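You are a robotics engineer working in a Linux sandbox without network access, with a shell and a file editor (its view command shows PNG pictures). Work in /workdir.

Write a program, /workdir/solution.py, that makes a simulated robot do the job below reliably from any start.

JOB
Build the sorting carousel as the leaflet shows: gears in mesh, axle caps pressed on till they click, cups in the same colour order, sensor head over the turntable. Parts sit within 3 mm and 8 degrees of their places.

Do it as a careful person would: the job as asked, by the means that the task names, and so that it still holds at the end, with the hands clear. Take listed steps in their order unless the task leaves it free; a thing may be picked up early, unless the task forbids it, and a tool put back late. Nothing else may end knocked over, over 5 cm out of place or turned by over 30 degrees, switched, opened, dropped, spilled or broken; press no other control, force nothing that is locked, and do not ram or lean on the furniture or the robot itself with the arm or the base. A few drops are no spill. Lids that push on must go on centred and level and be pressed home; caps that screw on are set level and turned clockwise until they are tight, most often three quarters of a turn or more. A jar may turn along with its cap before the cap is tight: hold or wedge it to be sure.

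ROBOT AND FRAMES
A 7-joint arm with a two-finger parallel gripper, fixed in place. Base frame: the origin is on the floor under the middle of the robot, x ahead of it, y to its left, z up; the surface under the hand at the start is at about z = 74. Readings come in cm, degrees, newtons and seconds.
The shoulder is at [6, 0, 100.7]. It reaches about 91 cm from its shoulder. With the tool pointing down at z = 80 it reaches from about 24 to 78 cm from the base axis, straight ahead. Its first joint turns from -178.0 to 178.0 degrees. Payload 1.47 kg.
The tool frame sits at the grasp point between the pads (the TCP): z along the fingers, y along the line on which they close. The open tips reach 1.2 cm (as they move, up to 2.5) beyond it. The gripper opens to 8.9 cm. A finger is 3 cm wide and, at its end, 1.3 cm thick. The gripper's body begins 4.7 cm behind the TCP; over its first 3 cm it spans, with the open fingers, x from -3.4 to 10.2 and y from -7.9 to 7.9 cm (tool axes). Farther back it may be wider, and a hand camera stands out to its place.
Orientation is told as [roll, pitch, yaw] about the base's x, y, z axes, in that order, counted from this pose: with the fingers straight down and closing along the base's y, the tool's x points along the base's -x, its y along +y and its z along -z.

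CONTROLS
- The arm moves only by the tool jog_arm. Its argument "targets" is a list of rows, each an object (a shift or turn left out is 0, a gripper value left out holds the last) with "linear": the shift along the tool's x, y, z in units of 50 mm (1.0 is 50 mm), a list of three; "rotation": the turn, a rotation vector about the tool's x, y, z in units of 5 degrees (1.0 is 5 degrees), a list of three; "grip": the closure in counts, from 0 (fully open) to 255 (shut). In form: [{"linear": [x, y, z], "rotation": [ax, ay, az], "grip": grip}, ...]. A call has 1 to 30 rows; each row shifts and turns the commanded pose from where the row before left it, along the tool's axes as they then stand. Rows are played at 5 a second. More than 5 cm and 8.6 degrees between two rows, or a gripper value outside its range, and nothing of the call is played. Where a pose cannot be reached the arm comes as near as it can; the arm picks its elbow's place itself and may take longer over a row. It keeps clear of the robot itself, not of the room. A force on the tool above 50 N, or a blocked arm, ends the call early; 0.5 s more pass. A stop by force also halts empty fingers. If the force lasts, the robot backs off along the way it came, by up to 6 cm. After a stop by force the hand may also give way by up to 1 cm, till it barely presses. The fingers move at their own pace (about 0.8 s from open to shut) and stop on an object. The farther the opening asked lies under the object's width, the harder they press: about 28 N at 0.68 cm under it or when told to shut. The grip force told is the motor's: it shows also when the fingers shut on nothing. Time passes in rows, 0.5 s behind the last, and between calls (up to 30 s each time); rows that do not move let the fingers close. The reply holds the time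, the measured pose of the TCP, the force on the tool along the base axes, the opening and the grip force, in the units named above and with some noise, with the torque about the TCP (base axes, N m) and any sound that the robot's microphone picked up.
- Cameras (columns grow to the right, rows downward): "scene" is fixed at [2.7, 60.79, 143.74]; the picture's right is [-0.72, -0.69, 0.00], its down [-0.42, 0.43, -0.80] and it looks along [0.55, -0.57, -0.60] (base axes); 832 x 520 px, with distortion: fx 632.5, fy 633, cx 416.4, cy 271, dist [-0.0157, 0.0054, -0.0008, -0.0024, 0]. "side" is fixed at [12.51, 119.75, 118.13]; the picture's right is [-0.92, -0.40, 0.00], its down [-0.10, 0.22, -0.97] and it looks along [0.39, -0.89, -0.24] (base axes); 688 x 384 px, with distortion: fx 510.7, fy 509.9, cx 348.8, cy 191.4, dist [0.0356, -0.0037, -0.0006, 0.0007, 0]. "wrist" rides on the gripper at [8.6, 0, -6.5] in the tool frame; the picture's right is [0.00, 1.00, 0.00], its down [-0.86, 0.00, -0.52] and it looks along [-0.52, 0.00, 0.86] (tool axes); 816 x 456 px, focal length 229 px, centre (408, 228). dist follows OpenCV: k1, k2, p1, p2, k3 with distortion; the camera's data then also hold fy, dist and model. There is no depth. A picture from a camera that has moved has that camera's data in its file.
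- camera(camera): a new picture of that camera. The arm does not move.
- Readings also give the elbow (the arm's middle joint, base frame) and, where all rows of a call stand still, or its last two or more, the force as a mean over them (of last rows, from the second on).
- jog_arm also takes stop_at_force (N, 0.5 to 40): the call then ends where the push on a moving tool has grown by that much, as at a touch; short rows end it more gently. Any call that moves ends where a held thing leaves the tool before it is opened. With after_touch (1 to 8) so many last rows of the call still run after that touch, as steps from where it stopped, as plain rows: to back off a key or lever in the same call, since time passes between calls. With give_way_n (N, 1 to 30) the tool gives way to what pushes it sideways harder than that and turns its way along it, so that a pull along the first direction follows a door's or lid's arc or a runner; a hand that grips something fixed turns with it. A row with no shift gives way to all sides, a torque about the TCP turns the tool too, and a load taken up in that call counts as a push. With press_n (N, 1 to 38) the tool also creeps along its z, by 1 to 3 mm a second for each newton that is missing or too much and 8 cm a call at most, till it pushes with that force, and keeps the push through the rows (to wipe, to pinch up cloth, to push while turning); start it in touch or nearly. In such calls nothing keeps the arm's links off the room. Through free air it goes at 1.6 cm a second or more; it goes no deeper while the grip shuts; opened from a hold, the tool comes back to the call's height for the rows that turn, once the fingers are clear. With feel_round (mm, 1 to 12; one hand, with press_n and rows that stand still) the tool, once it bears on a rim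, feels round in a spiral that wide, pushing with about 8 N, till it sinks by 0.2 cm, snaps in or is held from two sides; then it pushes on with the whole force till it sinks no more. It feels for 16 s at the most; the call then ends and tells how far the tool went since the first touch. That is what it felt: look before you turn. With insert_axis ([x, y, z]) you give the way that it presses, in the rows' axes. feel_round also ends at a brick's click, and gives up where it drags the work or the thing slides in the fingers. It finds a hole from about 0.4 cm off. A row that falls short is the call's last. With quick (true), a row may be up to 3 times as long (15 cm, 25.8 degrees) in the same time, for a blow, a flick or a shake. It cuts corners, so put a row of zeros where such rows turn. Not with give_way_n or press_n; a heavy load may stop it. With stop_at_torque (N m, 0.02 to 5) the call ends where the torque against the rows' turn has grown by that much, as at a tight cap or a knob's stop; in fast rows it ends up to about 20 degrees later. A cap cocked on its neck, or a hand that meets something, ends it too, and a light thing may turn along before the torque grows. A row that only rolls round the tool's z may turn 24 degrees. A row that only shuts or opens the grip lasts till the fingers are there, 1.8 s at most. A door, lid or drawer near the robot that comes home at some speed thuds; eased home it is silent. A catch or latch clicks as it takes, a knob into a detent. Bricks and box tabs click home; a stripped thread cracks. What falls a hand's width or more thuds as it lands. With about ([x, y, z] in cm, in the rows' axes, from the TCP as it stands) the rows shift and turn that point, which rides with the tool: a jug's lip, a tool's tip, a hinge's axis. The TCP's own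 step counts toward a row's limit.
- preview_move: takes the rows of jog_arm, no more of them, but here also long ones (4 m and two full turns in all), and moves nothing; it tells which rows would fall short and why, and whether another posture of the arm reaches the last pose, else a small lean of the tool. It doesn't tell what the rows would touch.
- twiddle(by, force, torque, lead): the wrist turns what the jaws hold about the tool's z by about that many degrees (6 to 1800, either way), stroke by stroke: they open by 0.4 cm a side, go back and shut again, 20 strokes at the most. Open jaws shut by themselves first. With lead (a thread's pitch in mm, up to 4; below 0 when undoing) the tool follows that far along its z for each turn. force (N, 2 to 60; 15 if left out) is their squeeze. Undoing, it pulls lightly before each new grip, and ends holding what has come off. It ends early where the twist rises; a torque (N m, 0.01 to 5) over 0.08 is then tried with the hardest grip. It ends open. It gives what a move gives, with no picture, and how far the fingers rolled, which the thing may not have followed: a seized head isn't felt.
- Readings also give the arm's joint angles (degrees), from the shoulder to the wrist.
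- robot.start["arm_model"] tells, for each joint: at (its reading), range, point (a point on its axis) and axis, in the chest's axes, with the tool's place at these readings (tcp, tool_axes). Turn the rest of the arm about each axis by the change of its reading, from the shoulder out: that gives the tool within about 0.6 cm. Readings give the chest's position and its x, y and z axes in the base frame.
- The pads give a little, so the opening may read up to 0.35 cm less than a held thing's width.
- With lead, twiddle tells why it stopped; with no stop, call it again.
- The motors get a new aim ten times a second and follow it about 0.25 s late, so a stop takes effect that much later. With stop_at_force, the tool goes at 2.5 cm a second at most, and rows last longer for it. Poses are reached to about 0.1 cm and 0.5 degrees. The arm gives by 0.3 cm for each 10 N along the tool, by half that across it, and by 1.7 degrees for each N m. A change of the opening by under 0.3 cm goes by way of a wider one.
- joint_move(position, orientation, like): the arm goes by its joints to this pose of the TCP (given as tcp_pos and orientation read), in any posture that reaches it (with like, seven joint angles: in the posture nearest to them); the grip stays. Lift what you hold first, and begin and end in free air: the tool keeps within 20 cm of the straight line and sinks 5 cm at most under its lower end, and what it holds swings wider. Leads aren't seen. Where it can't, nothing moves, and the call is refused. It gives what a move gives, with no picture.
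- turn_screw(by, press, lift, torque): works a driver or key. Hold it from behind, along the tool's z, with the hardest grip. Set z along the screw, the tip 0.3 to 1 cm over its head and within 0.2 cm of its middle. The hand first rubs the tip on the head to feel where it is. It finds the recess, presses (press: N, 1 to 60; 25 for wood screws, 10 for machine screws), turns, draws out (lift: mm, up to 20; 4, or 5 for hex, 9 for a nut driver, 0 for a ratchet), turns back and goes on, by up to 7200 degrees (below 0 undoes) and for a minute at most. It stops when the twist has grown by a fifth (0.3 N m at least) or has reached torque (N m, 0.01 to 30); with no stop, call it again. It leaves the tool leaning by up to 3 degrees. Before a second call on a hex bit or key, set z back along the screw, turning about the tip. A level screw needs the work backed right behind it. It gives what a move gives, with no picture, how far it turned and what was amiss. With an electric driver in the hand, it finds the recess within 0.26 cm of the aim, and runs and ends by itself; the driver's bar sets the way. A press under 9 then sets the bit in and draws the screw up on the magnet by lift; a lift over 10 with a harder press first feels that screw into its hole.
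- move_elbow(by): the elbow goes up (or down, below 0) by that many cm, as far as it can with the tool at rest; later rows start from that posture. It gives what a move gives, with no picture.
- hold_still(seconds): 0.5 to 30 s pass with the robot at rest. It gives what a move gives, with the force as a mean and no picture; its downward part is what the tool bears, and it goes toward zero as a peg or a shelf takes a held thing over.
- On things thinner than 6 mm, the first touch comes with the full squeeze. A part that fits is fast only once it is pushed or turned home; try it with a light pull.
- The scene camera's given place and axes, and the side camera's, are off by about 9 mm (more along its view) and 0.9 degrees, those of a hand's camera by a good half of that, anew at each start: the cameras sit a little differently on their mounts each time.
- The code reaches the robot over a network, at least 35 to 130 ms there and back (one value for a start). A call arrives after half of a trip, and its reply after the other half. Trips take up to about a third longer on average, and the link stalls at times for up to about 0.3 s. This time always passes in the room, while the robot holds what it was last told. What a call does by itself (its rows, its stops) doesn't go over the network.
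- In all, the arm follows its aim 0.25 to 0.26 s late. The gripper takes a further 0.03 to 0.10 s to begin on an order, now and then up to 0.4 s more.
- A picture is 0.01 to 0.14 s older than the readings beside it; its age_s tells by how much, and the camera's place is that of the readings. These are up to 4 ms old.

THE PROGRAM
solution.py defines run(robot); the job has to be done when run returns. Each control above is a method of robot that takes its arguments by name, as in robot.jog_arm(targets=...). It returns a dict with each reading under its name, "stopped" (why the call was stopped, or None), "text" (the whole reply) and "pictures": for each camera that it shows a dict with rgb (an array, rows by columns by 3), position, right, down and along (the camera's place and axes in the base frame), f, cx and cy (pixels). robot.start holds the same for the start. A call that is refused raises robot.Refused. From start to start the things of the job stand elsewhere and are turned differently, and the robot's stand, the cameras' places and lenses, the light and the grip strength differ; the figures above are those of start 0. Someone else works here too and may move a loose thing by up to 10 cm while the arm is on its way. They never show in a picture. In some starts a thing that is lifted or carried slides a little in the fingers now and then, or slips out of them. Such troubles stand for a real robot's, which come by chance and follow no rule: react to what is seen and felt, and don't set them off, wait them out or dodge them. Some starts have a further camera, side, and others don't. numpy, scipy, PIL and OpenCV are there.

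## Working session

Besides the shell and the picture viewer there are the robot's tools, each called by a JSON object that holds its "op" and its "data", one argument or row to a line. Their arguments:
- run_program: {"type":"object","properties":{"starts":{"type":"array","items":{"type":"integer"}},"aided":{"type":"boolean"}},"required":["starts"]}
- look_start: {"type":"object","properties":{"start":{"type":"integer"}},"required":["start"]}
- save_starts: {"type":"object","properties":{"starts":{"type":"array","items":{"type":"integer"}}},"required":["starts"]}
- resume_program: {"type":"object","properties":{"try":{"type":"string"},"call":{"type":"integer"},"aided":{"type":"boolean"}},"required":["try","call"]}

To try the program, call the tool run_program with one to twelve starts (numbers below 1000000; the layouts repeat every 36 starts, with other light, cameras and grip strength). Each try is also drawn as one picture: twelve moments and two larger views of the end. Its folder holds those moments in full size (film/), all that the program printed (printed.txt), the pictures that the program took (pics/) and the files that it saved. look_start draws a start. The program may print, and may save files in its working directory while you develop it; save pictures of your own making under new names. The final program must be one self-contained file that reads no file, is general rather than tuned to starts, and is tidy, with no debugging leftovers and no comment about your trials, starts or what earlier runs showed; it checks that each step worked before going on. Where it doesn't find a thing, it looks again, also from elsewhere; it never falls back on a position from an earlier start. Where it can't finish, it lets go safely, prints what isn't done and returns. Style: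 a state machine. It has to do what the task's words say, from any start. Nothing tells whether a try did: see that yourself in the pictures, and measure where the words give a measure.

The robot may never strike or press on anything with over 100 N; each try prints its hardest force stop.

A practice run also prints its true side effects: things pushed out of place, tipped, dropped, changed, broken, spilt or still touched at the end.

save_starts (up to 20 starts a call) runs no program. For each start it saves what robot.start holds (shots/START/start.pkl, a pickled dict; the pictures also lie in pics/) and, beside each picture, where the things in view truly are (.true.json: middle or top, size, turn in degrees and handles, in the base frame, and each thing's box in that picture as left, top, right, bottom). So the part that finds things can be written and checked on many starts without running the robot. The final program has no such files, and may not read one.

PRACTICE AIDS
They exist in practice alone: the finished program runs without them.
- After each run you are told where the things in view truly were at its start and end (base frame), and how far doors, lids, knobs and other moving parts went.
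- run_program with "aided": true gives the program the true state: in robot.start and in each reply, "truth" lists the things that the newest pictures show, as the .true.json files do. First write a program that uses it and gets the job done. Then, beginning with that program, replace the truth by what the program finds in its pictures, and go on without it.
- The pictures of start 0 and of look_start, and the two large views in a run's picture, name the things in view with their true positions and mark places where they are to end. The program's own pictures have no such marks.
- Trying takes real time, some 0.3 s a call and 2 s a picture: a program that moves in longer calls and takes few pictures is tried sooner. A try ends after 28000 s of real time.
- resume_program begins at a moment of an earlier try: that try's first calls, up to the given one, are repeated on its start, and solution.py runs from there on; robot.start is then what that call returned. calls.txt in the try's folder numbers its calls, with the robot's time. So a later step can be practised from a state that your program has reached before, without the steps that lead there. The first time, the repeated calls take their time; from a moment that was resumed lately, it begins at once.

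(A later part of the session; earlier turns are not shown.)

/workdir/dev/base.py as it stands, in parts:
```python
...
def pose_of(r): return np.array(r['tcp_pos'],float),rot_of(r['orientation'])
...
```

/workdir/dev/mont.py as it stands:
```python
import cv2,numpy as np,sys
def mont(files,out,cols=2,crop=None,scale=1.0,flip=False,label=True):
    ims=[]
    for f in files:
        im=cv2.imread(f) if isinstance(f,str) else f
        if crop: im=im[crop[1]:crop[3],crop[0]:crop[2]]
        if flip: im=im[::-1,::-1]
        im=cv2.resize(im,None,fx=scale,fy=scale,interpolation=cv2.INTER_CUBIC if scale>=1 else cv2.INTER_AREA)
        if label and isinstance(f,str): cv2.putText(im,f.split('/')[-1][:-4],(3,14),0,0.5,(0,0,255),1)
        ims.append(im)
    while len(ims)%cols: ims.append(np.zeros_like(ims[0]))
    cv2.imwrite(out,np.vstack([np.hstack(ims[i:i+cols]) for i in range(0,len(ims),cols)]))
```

View /workdir/tmp/a.png

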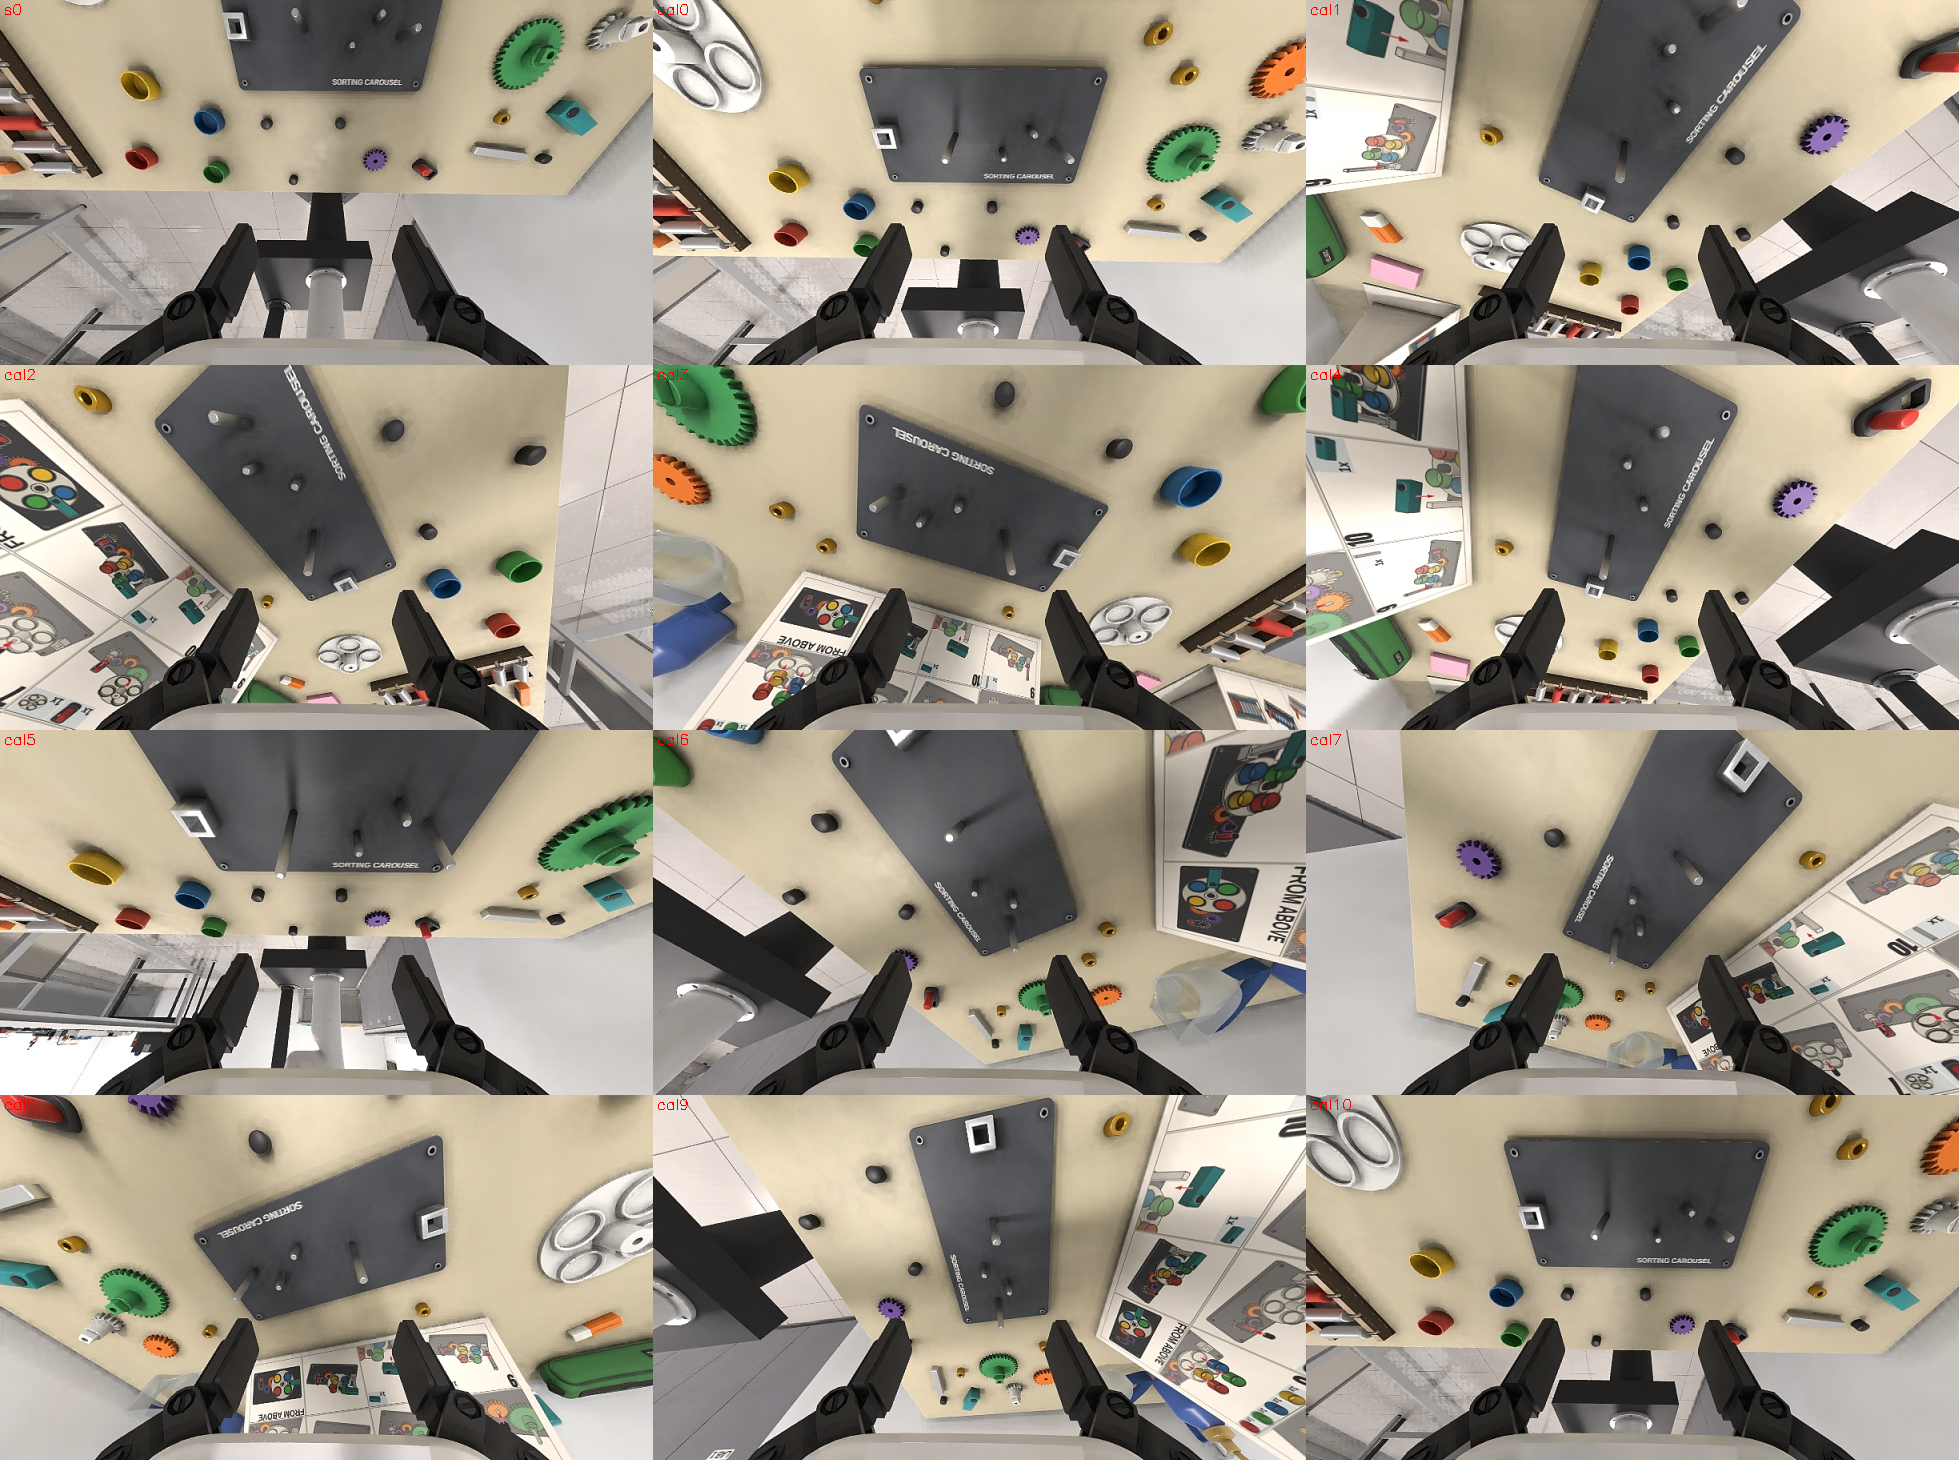

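View /workdir/tmp/b.png

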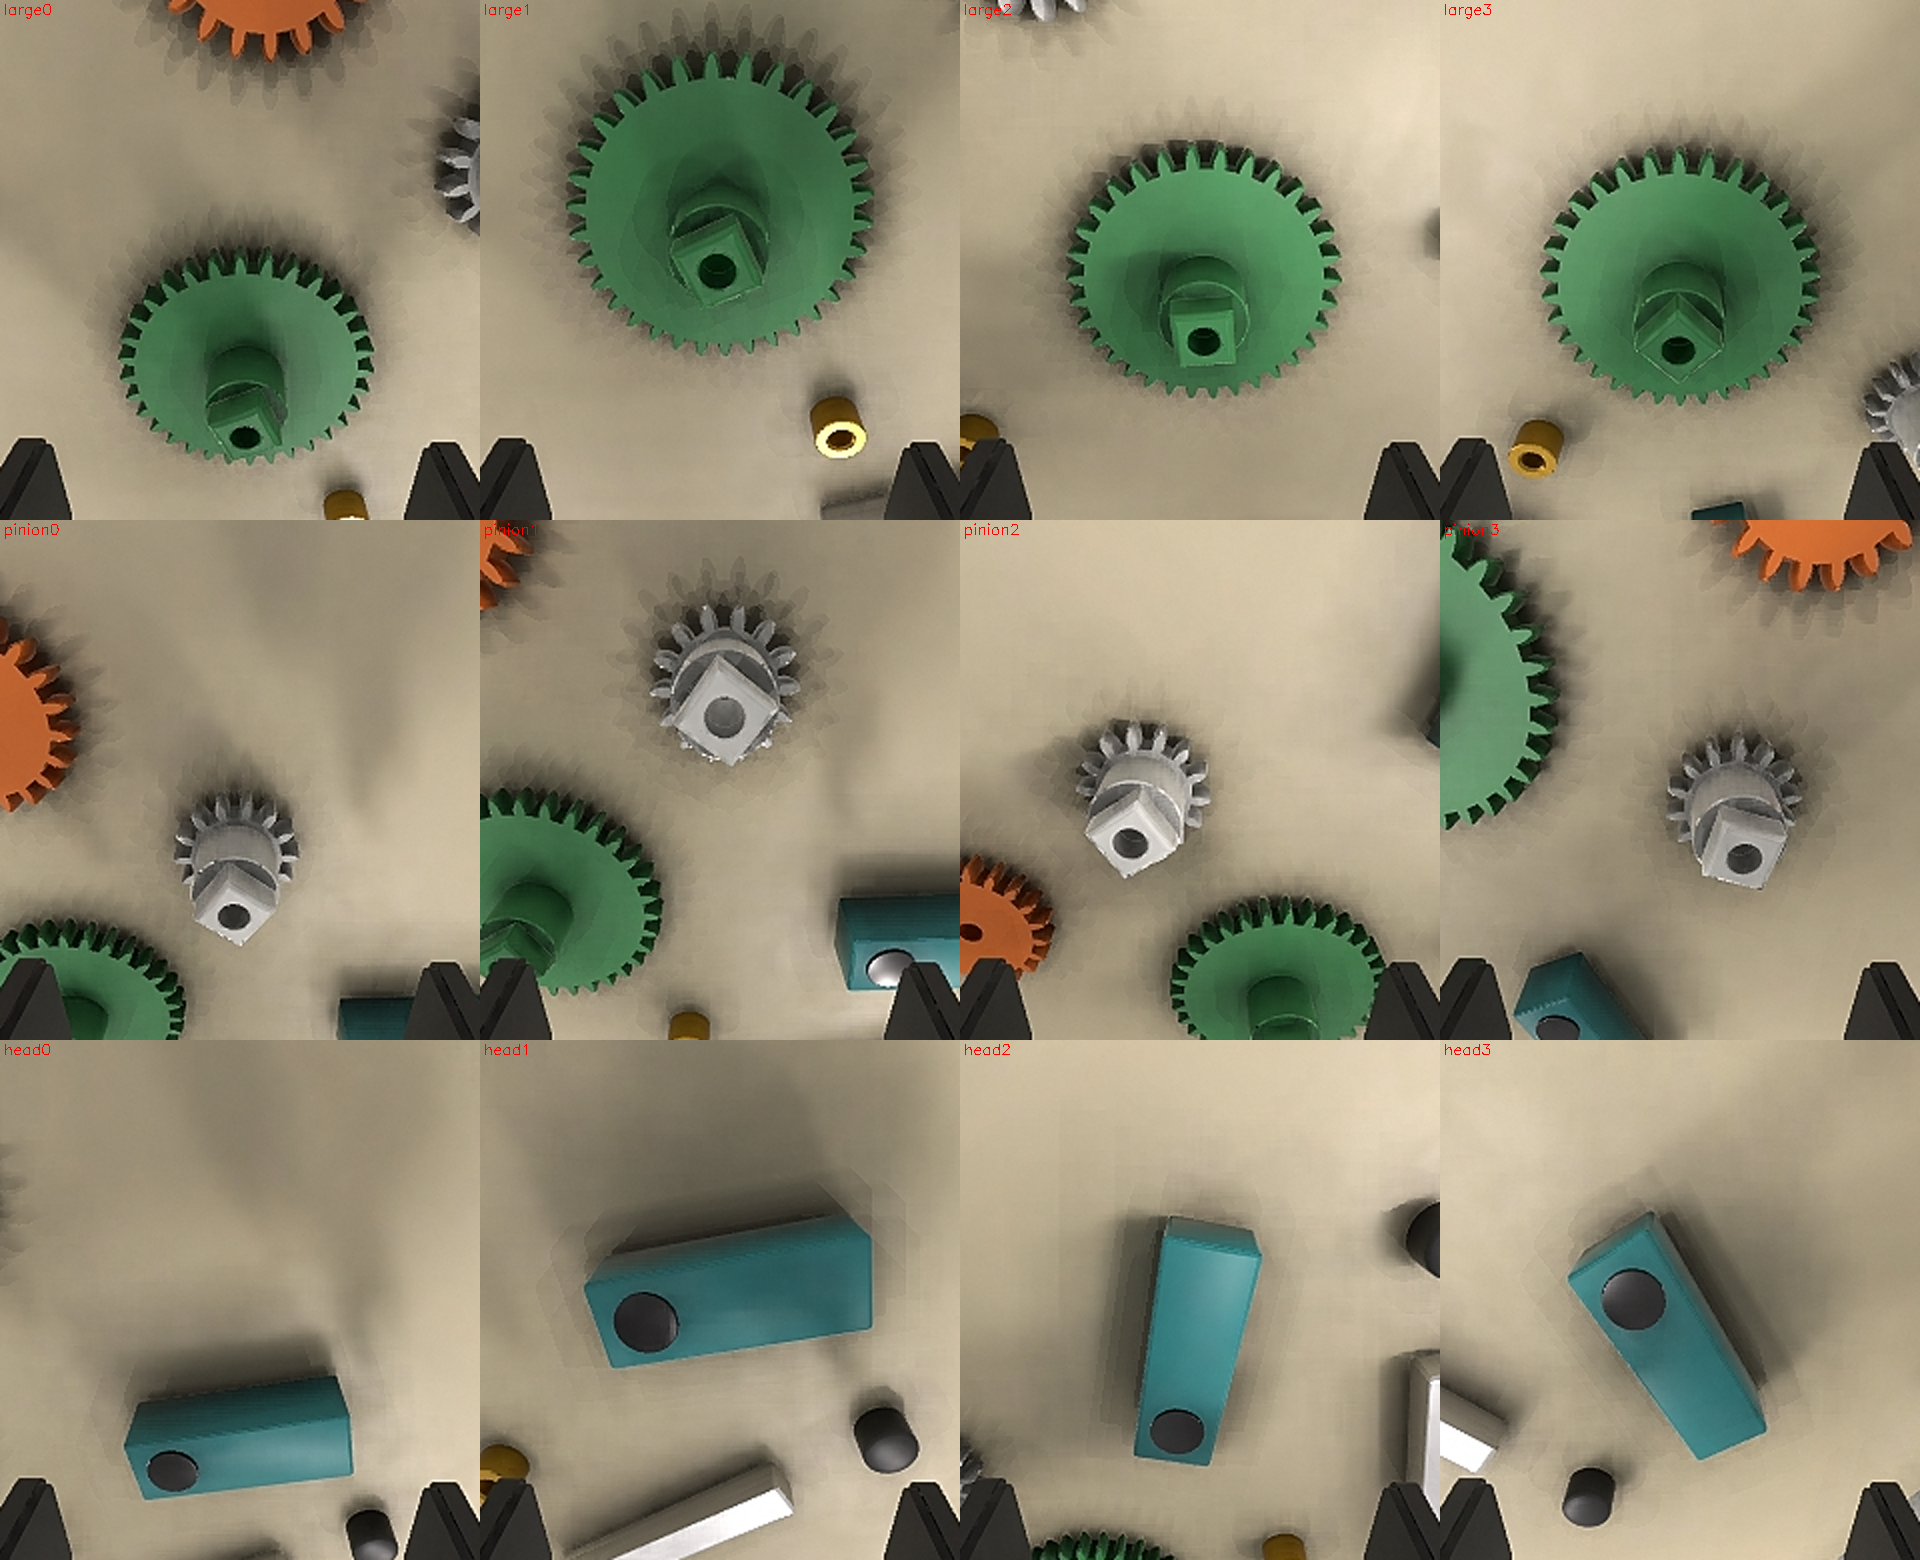

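```bash
cd /workdir/runs/006_start0; rm /workdir/tmp/a.png /workdir/tmp/b.png; python3 - <<'E'
import pickle, numpy as np, sys,glob,os,re
sys.path.insert(0,'/workdir/dev'); from base import *
from mont import mont
np.set_printoptions(suppress=True,linewidth=200)
last=None
for l in open('printed.txt'):
    m=re.search(r't [\d.]+ (\[.*?\]) (\[.*?\])',l)
    if m: last={'tcp_pos':eval(m[1]),'orientation':eval(m[2])}
    if l.startswith('snap') and last:
        n=l.split()[1]; w=pickle.load(open(n+'.pkl','rb'))['pic']
        p,R=pose_of(last)
        C=np.stack([w['right'],w['down'],w['along']],1)
        a=np.radians(31.11); Cn=np.array([[0,1,0],[-np.cos(a),0,-np.sin(a)],[-np.sin(a),0,np.cos(a)]]).T
        Rt=C@Cn.T
        d=w['position']-p-Rt@np.array([8.62,0,-6.46])
        if n[:4]!='grip': print(n.ljust(8),(R.T@(w['position']-p)).round(2),'base diff',d.round(2),np.degrees(Rot.from_matrix(Rt@R.T).as_rotvec()).round(2),last['orientation'][2],w['age_s'])
mont(['turn0.png','turn1.png','med0.png','med1.png'],'/workdir/tmp/a.png',4,crop=(288,0,528,300),scale=1.7)
mont([f'grip{g}.png' for g in [0,100,200,255]],'/workdir/tmp/b.png',2,crop=(158,230,658,456),scale=1.2)
E
```

```text
cal0     [ 8.62  0.06 -6.44] base diff [ 0.   -0.06 -0.03] [-0.03 -0.07 -0.03] -179.8 0.019
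cal1     [ 8.69  0.08 -6.45] base diff [-0.03 -0.08 -0.  ] [ 0.07  0.02 -0.02] 120.2 0.051
cal2     [ 8.7   0.01 -6.45] base diff [-0.04 -0.05  0.01] [ 0.12 -0.06  0.  ] 59.7 0.019
cal3     [ 8.7  -0.06 -6.45] base diff [-0.05 -0.08  0.01] [ 0.   -0.09  0.04] 20.0 0.029
cal4     [ 8.68  0.06 -6.47] base diff [-0.02 -0.07  0.01] [ 0.06 -0.08 -0.03] 109.9 0.041
cal5     [ 8.62  0.07 -6.44] base diff [-0.01 -0.06 -0.02] [ 0.04 -0.03 -0.03] -179.9 0.032
cal6     [ 8.55 -0.   -6.46] base diff [-0.03 -0.06 -0.  ] [-0.   -0.06  0.  ] -120.0 0.034
cal7     [ 8.59 -0.07 -6.45] base diff [-0.03 -0.06  0.  ] [-0.01 -0.1   0.01] -60.0 0.025
cal8     [ 8.62 -0.08 -6.47] base diff [-0.02 -0.06  0.01] [ 0.06 -0.06  0.03] -20.1 0.025
cal9     [ 8.53  0.01 -6.45] base diff [ 0.   -0.09 -0.02] [ 0.01 -0.09 -0.04] -99.9 0.047
cal10    [ 8.61  0.07 -6.46] base diff [-0.01 -0.08 -0.  ] [0.   0.03 0.06] -179.8 0.039
large0   [ 8.62  0.1  -6.44] base diff [-0.03 -0.08 -0.03] [ 0.08 -0.06 -0.03] 153.3 0.03
large1   [ 8.65  0.06 -6.45] base diff [ 0.01 -0.06 -0.02] [ 0.08 -0.07 -0.04] 153.3 0.039
large2   [ 8.72  0.02 -6.43] base diff [-0.02 -0.09 -0.01] [ 0.11 -0.1   0.  ] 83.2 0.047
large3   [ 8.59  0.   -6.43] base diff [-0.02 -0.02 -0.03] [ 0.02 -0.01  0.04] -136.9 0.028
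pinion0  [ 8.64  0.08 -6.46] base diff [-0.03 -0.08 -0.  ] [ 0.05 -0.02  0.02] 147.4 0.045
pinion1  [ 8.64  0.08 -6.44] base diff [-0.02 -0.07 -0.02] [ 0.   -0.04 -0.03] 147.9 0.021
pinion2  [ 8.67  0.02 -6.46] base diff [-0.02 -0.04  0.01] [ 0.03 -0.07 -0.03] 77.6 0.023
pinion3  [ 8.56  0.04 -6.42] base diff [-0.03 -0.06 -0.04] [ 0.04 -0.01 -0.02] -142.8 0.041
head0    [ 8.64  0.06 -6.47] base diff [-0.02 -0.06  0.02] [ 0.08 -0.01  0.05] 140.6 0.03
head1    [ 8.68  0.07 -6.44] base diff [-0.   -0.08 -0.01] [ 0.1  -0.01  0.02] 140.2 0.029
head2    [ 8.71  0.02 -6.49] base diff [-0.05 -0.07  0.04] [ 0.1  -0.09  0.05] 70.7 0.04
head3    [ 8.54  0.03 -6.47] base diff [-0.05 -0.06 -0.01] [ 0.04 -0.09 -0.02] -149.5 0.044
mast0    [ 8.65  0.08 -6.46] base diff [-0.01 -0.06 -0.  ] [ 0.08 -0.08 -0.05] 143.2 0.036
mast1    [ 8.64  0.06 -6.46] base diff [-0.02 -0.05  0.  ] [ 0.12 -0.03  0.02] 143.1 0.035
mast2    [ 8.68  0.01 -6.46] base diff [-0.02 -0.05  0.  ] [ 0.03 -0.05 -0.02] 72.9 0.023
mast3    [ 8.58  0.02 -6.47] base diff [-0.03 -0.03  0.01] [ 0.06  0.01 -0.03] -147.0 0.037
crank0   [ 8.63  0.06 -6.46] base diff [-0.01 -0.04 -0.  ] [ 0.05 -0.04 -0.05] 153.5 0.043
crank1   [ 8.64  0.07 -6.45] base diff [-0.01 -0.06 -0.01] [ 0.06 -0.02 -0.03] 153.5 0.029
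crank2   [ 8.7   0.05 -6.43] base diff [-0.05 -0.06 -0.02] [ 0.12 -0.04 -0.02] 83.5 0.04
crank3   [ 8.61  0.03 -6.46] base diff [ 0.02 -0.03  0.  ] [0.05 0.01 0.05] -136.5 0.044
small0   [ 8.66  0.07 -6.47] base diff [ 0.02 -0.08 -0.  ] [-0.01 -0.03  0.04] 167.3 0.045
small1   [ 8.64  0.04 -6.48] base diff [ 0.01 -0.05  0.01] [-0.   -0.04  0.02] 167.3 0.021
small2   [ 8.69  0.04 -6.45] base diff [-0.02 -0.07 -0.01] [ 0.02 -0.04 -0.01] 97.1 0.032
small3   [ 8.56  0.01 -6.48] base diff [-0.02 -0.05  0.02] [0.03 0.02 0.03] -122.7 0.023
cup0     [ 8.57  0.02 -6.44] base diff [-0.04 -0.03 -0.03] [-0.01 -0.02 -0.04] -157.5 0.04
cup1     [ 8.58  0.01 -6.46] base diff [-0.03 -0.02 -0.01] [-0.03 -0.01 -0.03] -157.5 0.039
cup2     [ 8.68  0.08 -6.45] base diff [-0.01 -0.09 -0.02] [ 0.03 -0.06  0.03] 133.0 0.051
cup3     [ 8.57 -0.05 -6.46] base diff [-0.04 -0.06  0.01] [-0.01 -0.06  0.02] -87.7 0.021
turn0    [ 8.58  0.06 -6.47] base diff [-0.   -0.06 -0.01] [ 0.01 -0.05 -0.04] -154.6 0.027
turn1    [ 8.59  0.06 -6.5 ] base diff [-0.01 -0.07  0.02] [ 0.04 -0.03  0.02] -155.2 0.046
med0     [ 8.62  0.07 -6.41] base diff [-0.02 -0.07 -0.04] [0.03 0.02 0.  ] 152.9 0.037
med1     [ 8.61  0.07 -6.45] base diff [-0.03 -0.05 -0.02] [ 0.06 -0.06  0.04] 152.7 0.048
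```

View /workdir/tmp/a.png

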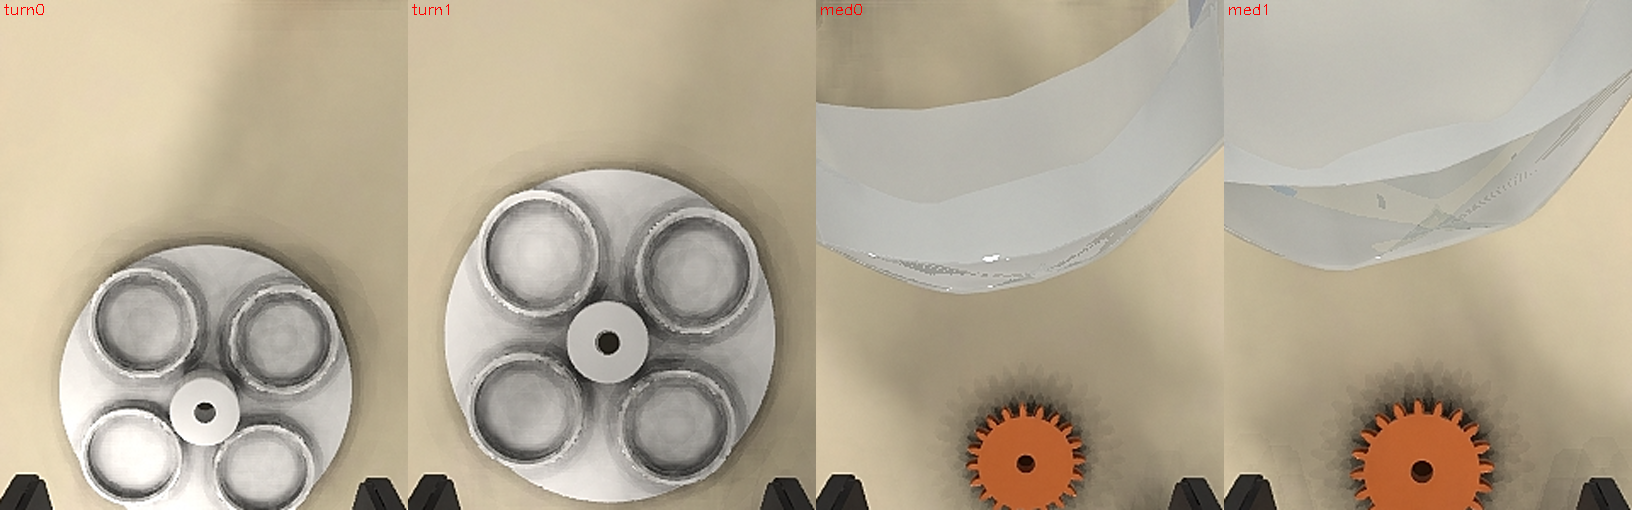

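View /workdir/tmp/b.png

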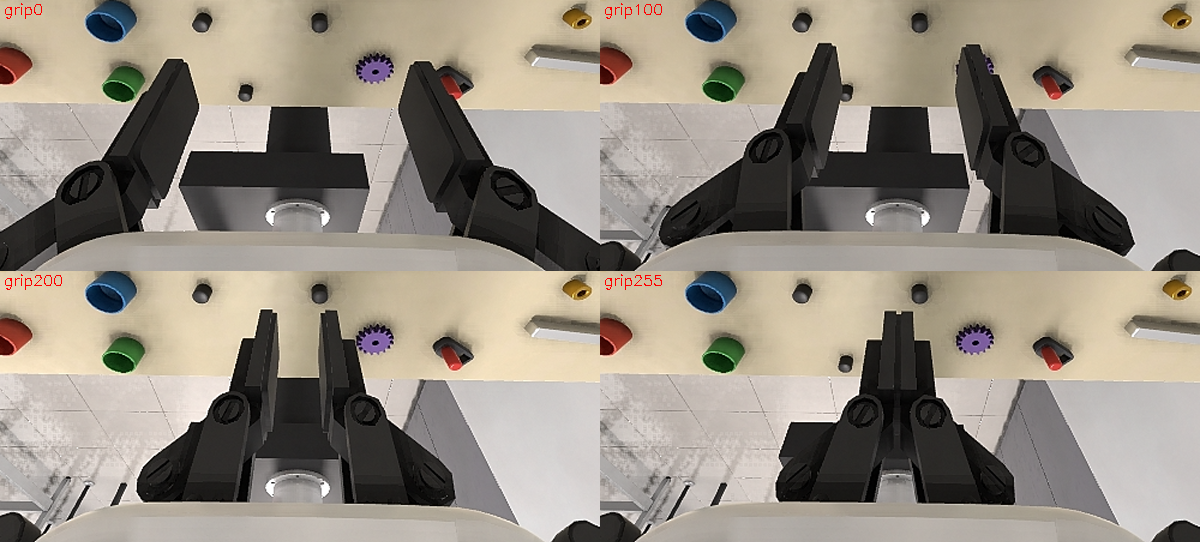

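```bash
cd /workdir; cat > dev/ba.py <<'E'
import pickle, numpy as np, cv2, glob, itertools
from scipy.spatial.transform import Rotation as Rot
from scipy.optimize import least_squares
np.set_printoptions(suppress=True,linewidth=200,precision=3)
a=np.radians(31.11); Cn=np.array([[0,1,0],[-np.cos(a),0,-np.sin(a)],[-np.sin(a),0,np.cos(a)]]).T
def cam(pic,x):
    C=np.stack([pic['right'],pic['down'],pic['along']],1); C=Rot.from_matrix(C).as_matrix()
    return pic['position']+C@x[:3], C@Rot.from_rotvec(np.radians(x[3:6])).as_matrix(), pic['f']*(1+x[6]/100)
def proj(pic,x,P):
    c,C,f=cam(pic,x); q=(np.asarray(P)-c)@C
    return q[...,:2]/q[...,2:]*f+[pic['cx']-.5,pic['cy']-.5]
def ortho(pic,x,x0,x1,y0,y1,z,res):
    X,Y=np.meshgrid(np.arange(x1,x0,-res),np.arange(y1,y0,-res),indexing='ij')
    uv=proj(pic,x,np.stack([X,Y,np.full_like(X,z)],-1)).astype(np.float32)
    return cv2.remap(pic['rgb'],uv[...,0],uv[...,1],cv2.INTER_CUBIC)
def load(run,names): return [pickle.load(open(f'{run}/{n}.pkl','rb'))['pic'] for n in names]
def rays(pic,x,uv):
    c,C,f=cam(pic,x); d=np.c_[(uv-[pic['cx']-.5,pic['cy']-.5])/f,np.ones(len(uv))]@C.T
    return c,d/np.linalg.norm(d,axis=1)[:,None]
if __name__=='__main__':
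    pics=load('runs/006_start0',['s0']+[f'cal{i}' for i in range(11)])
    x=np.zeros(7)
    for it in range(3):
        res=0.06; sift=cv2.SIFT_create(contrastThreshold=0.02); F=[]
        for p in pics:
            o=ortho(p,x,40,90,-35,35,74.8,res); k,d=sift.detectAndCompute(cv2.cvtColor(o,cv2.COLOR_RGB2GRAY),None)
            pt=np.array([q.pt for q in k])-0.25; P=np.c_[90-pt[:,1]*res,35-pt[:,0]*res,np.full(len(pt),74.8)]
            F.append((proj(p,x,P),d,P))
        M=[]
        for i,j in itertools.combinations(range(len(pics)),2):
            m=[q[0] for q in cv2.BFMatcher().knnMatch(F[i][1],F[j][1],k=2) if q[0].distance<0.7*q[1].distance]
            m=[q for q in m if np.linalg.norm(F[i][2][q.queryIdx]-F[j][2][q.trainIdx])<(2 if it==0 else .5)]
            if m: M.append((i,j,F[i][0][[q.queryIdx for q in m]],F[j][0][[q.trainIdx for q in m]]))
        def f(x):
            out=[]
            for i,j,u,v in M:
                c1,d1=rays(pics[i],x,u);c2,d2=rays(pics[j],x,v); n=np.cross(d1,d2); n/=np.linalg.norm(n,axis=1)[:,None]
                out.append(n@(c2-c1))
            return np.concatenate(out)
        r=least_squares(f,x,loss='cauchy',f_scale=0.03); x=r.x; print(x,len(r.fun),np.median(abs(r.fun)),np.sqrt(np.diag(np.linalg.inv(r.jac.T@r.jac)))*0.03)
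    np.save('tmp/x0.npy',x)
    ims=[]
    for z in (74.6,74.8,75.0,75.2):
        o=np.median([ortho(p,x,57,77,-16,16,z,0.04) for p in pics[1:]],0).astype(np.uint8); print(z,cv2.Laplacian(o[380:460,440:760],cv2.CV_32F).std(),cv2.Laplacian(o[40:130,:120],cv2.CV_32F).std()); ims.append(o[:,:,::-1])
    cv2.imwrite('tmp/a.png',np.vstack([np.hstack(ims[:2]),np.hstack(ims[2:])]))
E
time python3 dev/ba.py
```

```text
[ 0.111 -0.32  -0.592 -0.035 -0.389 -0.411 -0.094] 4342 0.02320910833947877 [0.004 0.009 0.017 0.011 0.01  0.01  0.049]
[ 0.103 -0.32  -0.581 -0.035 -0.37  -0.417 -0.141] 3531 0.017626490221127104 [0.004 0.009 0.017 0.012 0.011 0.01  0.047]
[ 0.107 -0.327 -0.569 -0.038 -0.385 -0.4   -0.16 ] 3457 0.017940640609307165 [0.004 0.009 0.018 0.013 0.011 0.01  0.05 ]
74.6 20.866041 10.261205
74.8 18.842365 10.800555
75.0 18.54553 10.592568
75.2 22.632883 10.123599
real	0m59.861s
user	1m27.517s
sys	0m3.167s
```

View /workdir/tmp/a.png

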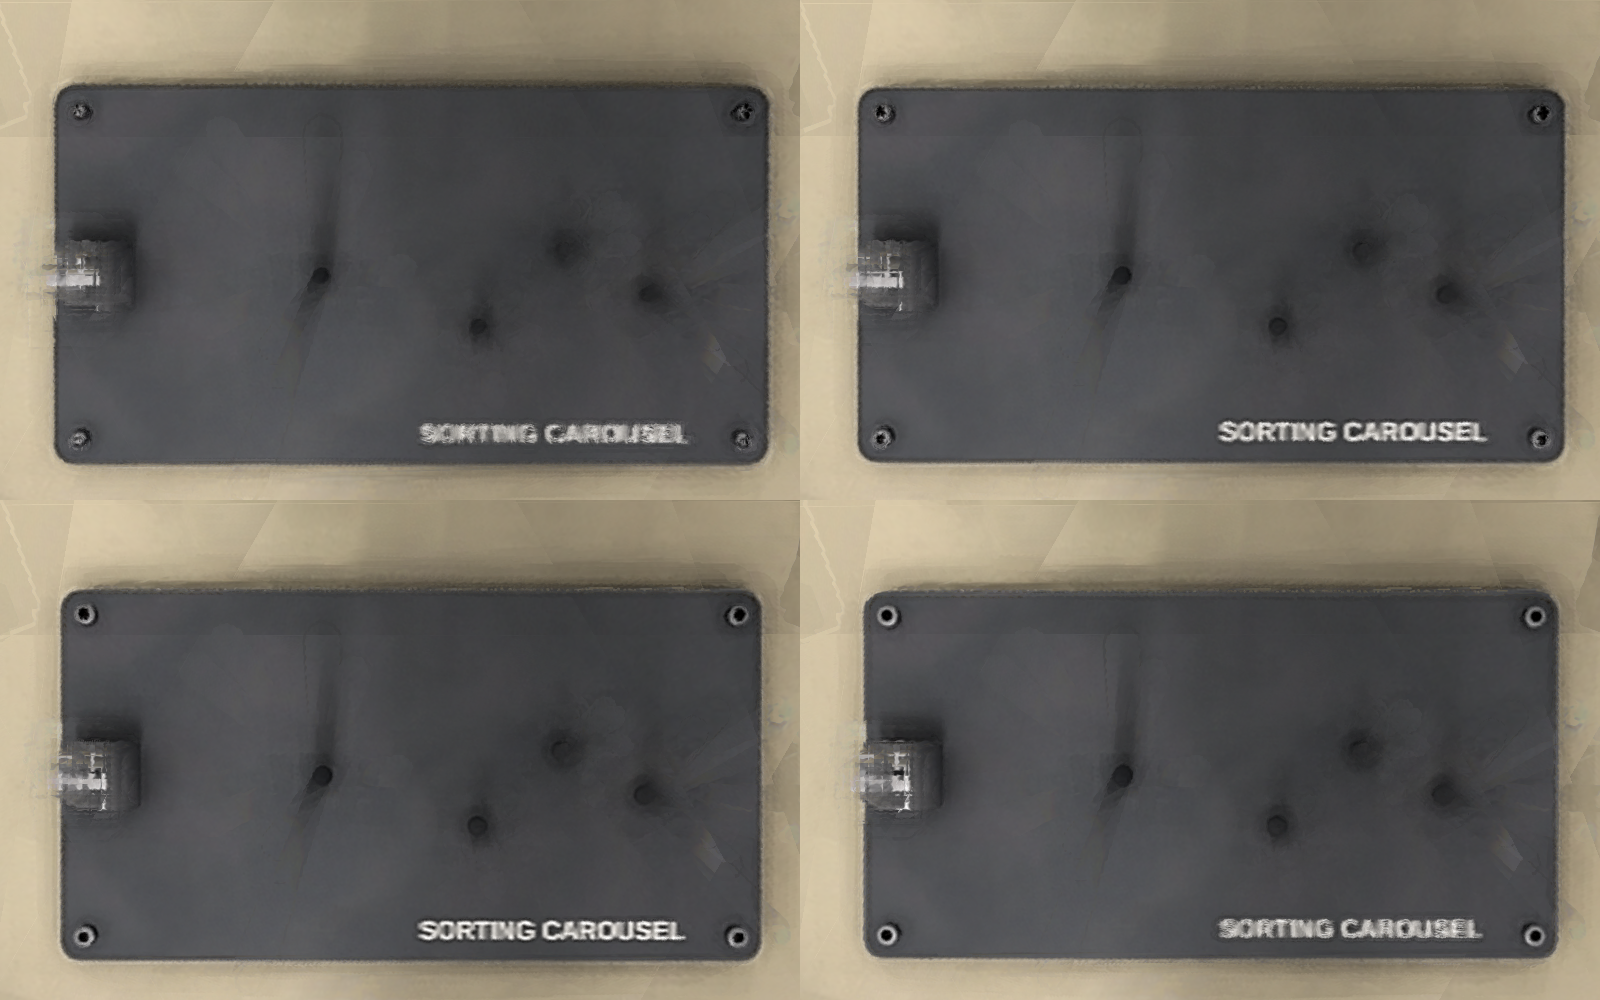

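```bash
cd /workdir; cat > dev/sweep.py <<'E'
import sys; sys.path.insert(0,'/workdir/dev')
from ba import *
def sweep(pics,x,c,half,zs,px=150,mean=False):
    row=[]
    for z in zs:
        os_=[]
        for p in pics:
            uv=proj(p,x,[c[0],c[1],z])
            if 8<uv[0]<808 and 8<uv[1]<300: os_.append(ortho(p,x,c[0]-half+1e-6,c[0]+half,c[1]-half+1e-6,c[1]+half,z,2*half/px))
        o=(np.mean if mean else np.median)(os_,0).astype(np.uint8)[:,:,::-1].copy()
        o[px//2,::6]=(0,0,255);o[::6,px//2]=(0,0,255)
        cv2.putText(o,'%.2f'%z,(2,12),0,0.4,(0,255,255),1); row.append(o)
    return np.hstack(row)
E
python3 - <<'E'
import sys; sys.path.insert(0,'/workdir/dev')
from sweep import *
x=np.load('tmp/x0.npy'); pics=load('runs/006_start0',[f'cal{i}' for i in range(11)])
rows=[sweep(pics,x,(65.98,3.1),1,np.arange(82.2,84.2,.2)),sweep(pics,x,(63.94,-3.1),1,np.arange(77.8,79.75,.2)),sweep(pics,x,(67.02,-6.4),1,np.arange(77.8,79.75,.2)),sweep(pics,x,(65.22,-9.72),1,np.arange(80.4,82.35,.2)),sweep(pics,x,(65.95,12),2,np.arange(76.4,78.35,.2))]
cv2.imwrite('tmp/a.png',np.vstack([r[:,:1500] for r in rows]))
E
```

```text
(no output)
```

View /workdir/tmp/a.png

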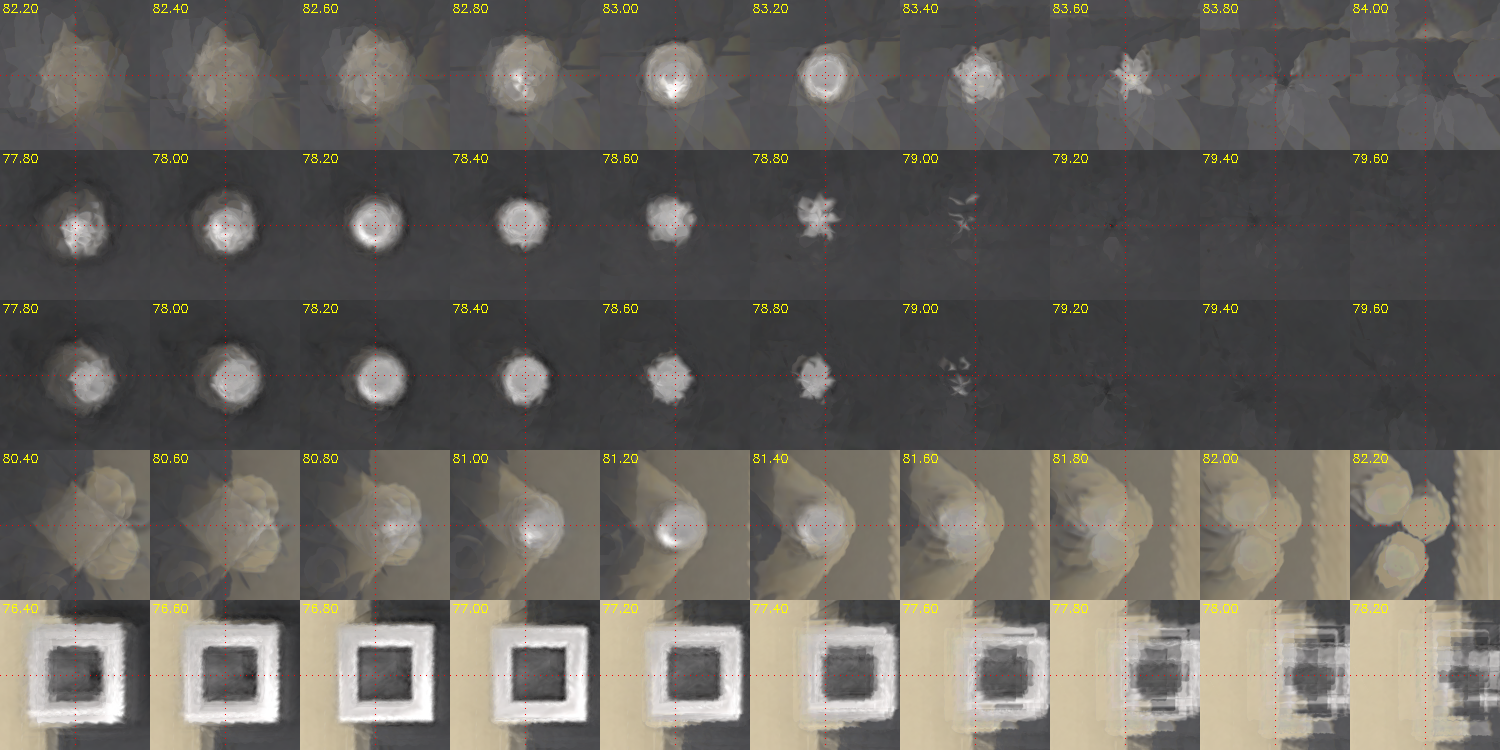

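```bash
cd /workdir; python3 - <<'E'
import sys; sys.path.insert(0,'/workdir/dev')
from sweep import *
x=np.load('tmp/x0.npy'); L=lambda n,k=4: load('runs/006_start0',[f'{n}{i}' for i in range(k)])
px=230
rows=[sweep(L('large'),x,(63.1,-28.8),2.3,[74.95,76.2,76.4,76.6,76.8,77.6,77.75],px,True),
sweep(L('pinion'),x,(65.9,-38.2),2.3,[74.95,76.2,76.4,76.6,76.8,77.6,77.75],px,True),
sweep(L('crank'),x,(44.7,-19.2),3.45,[74,74.6,74.8,75,75.2,77.3,77.55],px,True),
sweep(L('turn',2),x,(75.2,31.9),6.9,[74.3,74.5,74.7,75,75.3,75.6,76.95],px,True),
sweep(L('cup',4),x,(53.8,19.9),2.3,[74,74.2,74.4,76.1,76.2,76.35,76.5],px,True),
]
cv2.imwrite('tmp/a.png',np.vstack(rows))
E
```

```text
(no output)
```

View /workdir/tmp/a.png

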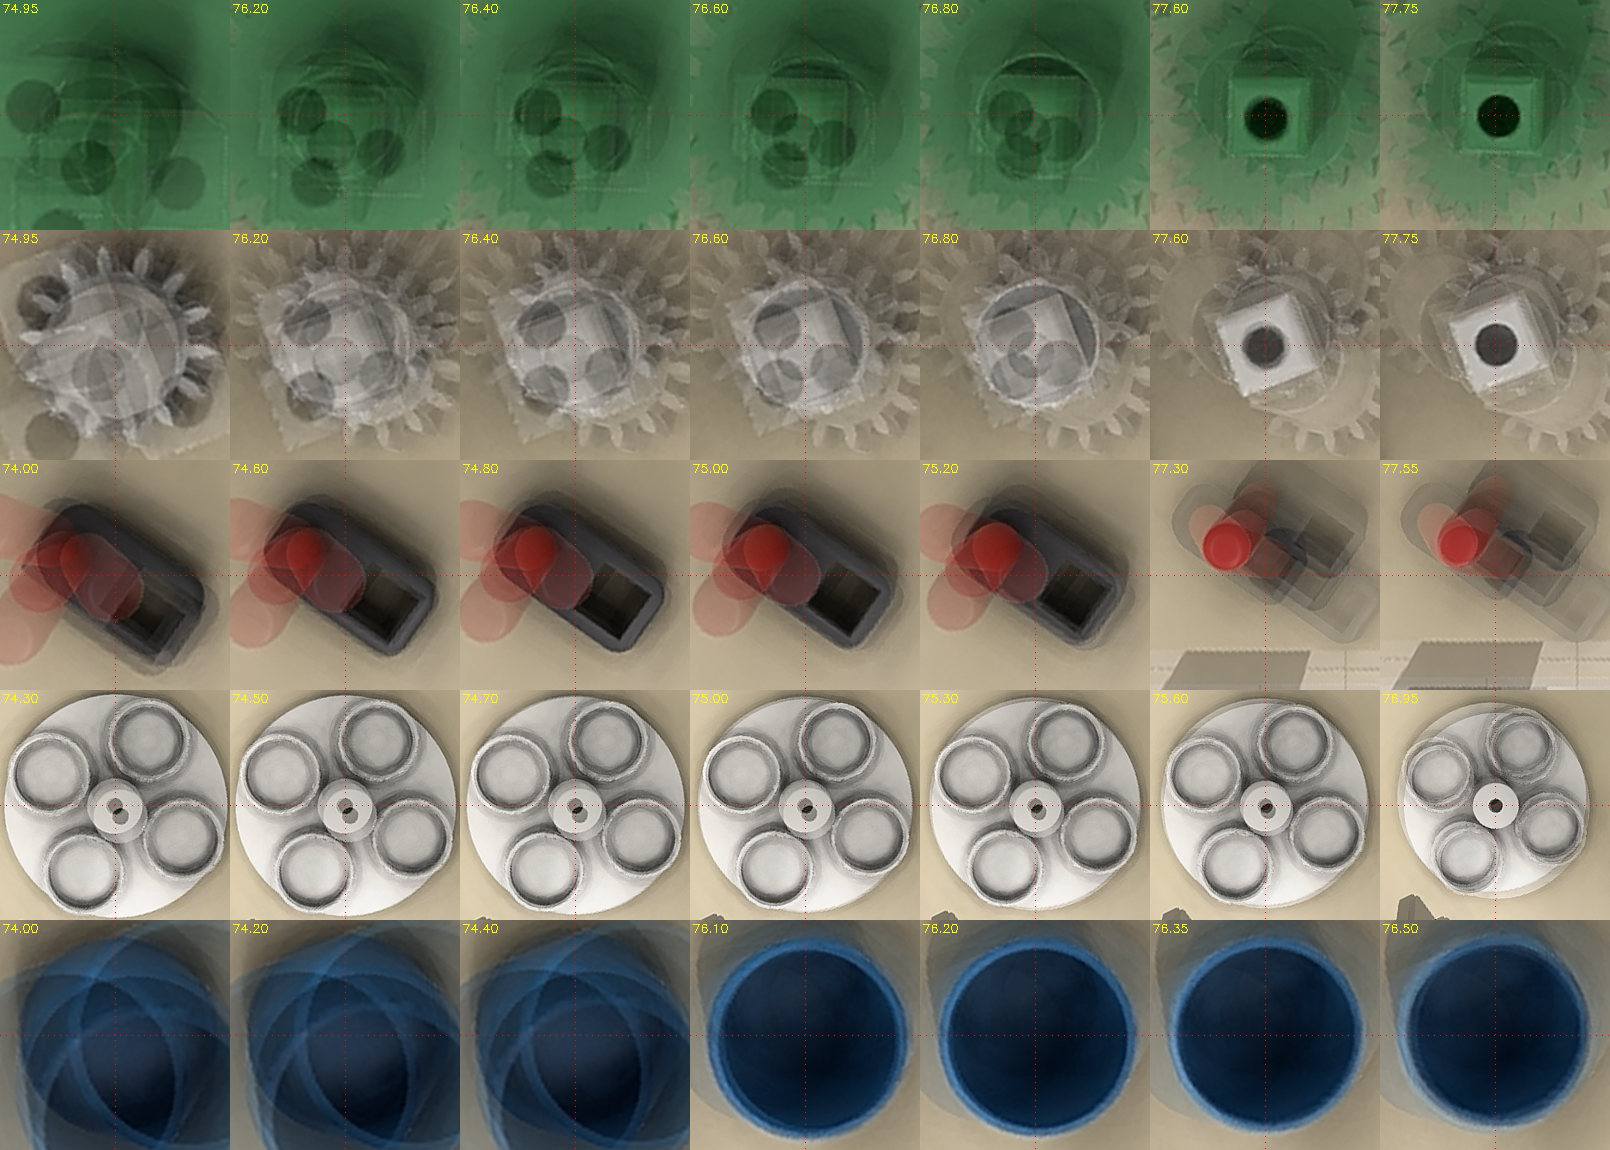

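```bash
cd /workdir; python3 - <<'E'
import sys; sys.path.insert(0,'/workdir/dev')
from sweep import *
x=np.load('tmp/x0.npy'); L=lambda n,k=4: load('runs/006_start0',[f'{n}{i}' for i in range(k)])
px=400
a=np.hstack([sweep(L('small')[1:],x,(46.6,-9.2),2.5,[74.9],px,True),sweep(L('large')[1:],x,(63.1,-28.8),5,[74.9],px,True),sweep(L('med',2)[1:],x,(73.4,-34.4),4,[74.9],px,True),sweep(L('head')[1:],x,(54.8,-40.2),4,[76.3],px,True)])
cv2.imwrite('tmp/a.png',a)
# side looks at caps, bushes
ims=[]
for n,P in [('head1',(47,-39.5,74.7)),('cup0',(54.1,11,74.7)),('cal5',(54.2,-1.5,74.7)),('mast1',(54.5,-29.3,74.7)),('mast0',(54.5,-29.3,74.7)),('mast3',(54.5,-29.3,74.7)),('mast1',(47.8,-37,74.7)),('crank1',(47.8,-26.9,74.7))]:
    p=load('runs/006_start0',[n])[0]; u=proj(p,x,P); print(n,u)
    ims.append(cv2.resize(cv2.getRectSubPix(p['rgb'],(66,66),tuple(map(float,u)))[:,:,::-1],(200,200),interpolation=cv2.INTER_CUBIC))
cv2.imwrite('tmp/a.png',np.vstack([a,np.hstack(ims)]))
E
```

```text
head1 [475.306 273.015]
cup0 [526.586 284.738]
cal5 [420.217 203.324]
mast1 [288.658 108.753]
mast0 [304.737 207.25 ]
mast3 [433.492  77.735]
mast1 [498.981 126.484]
crank1 [540.914  36.326]
```

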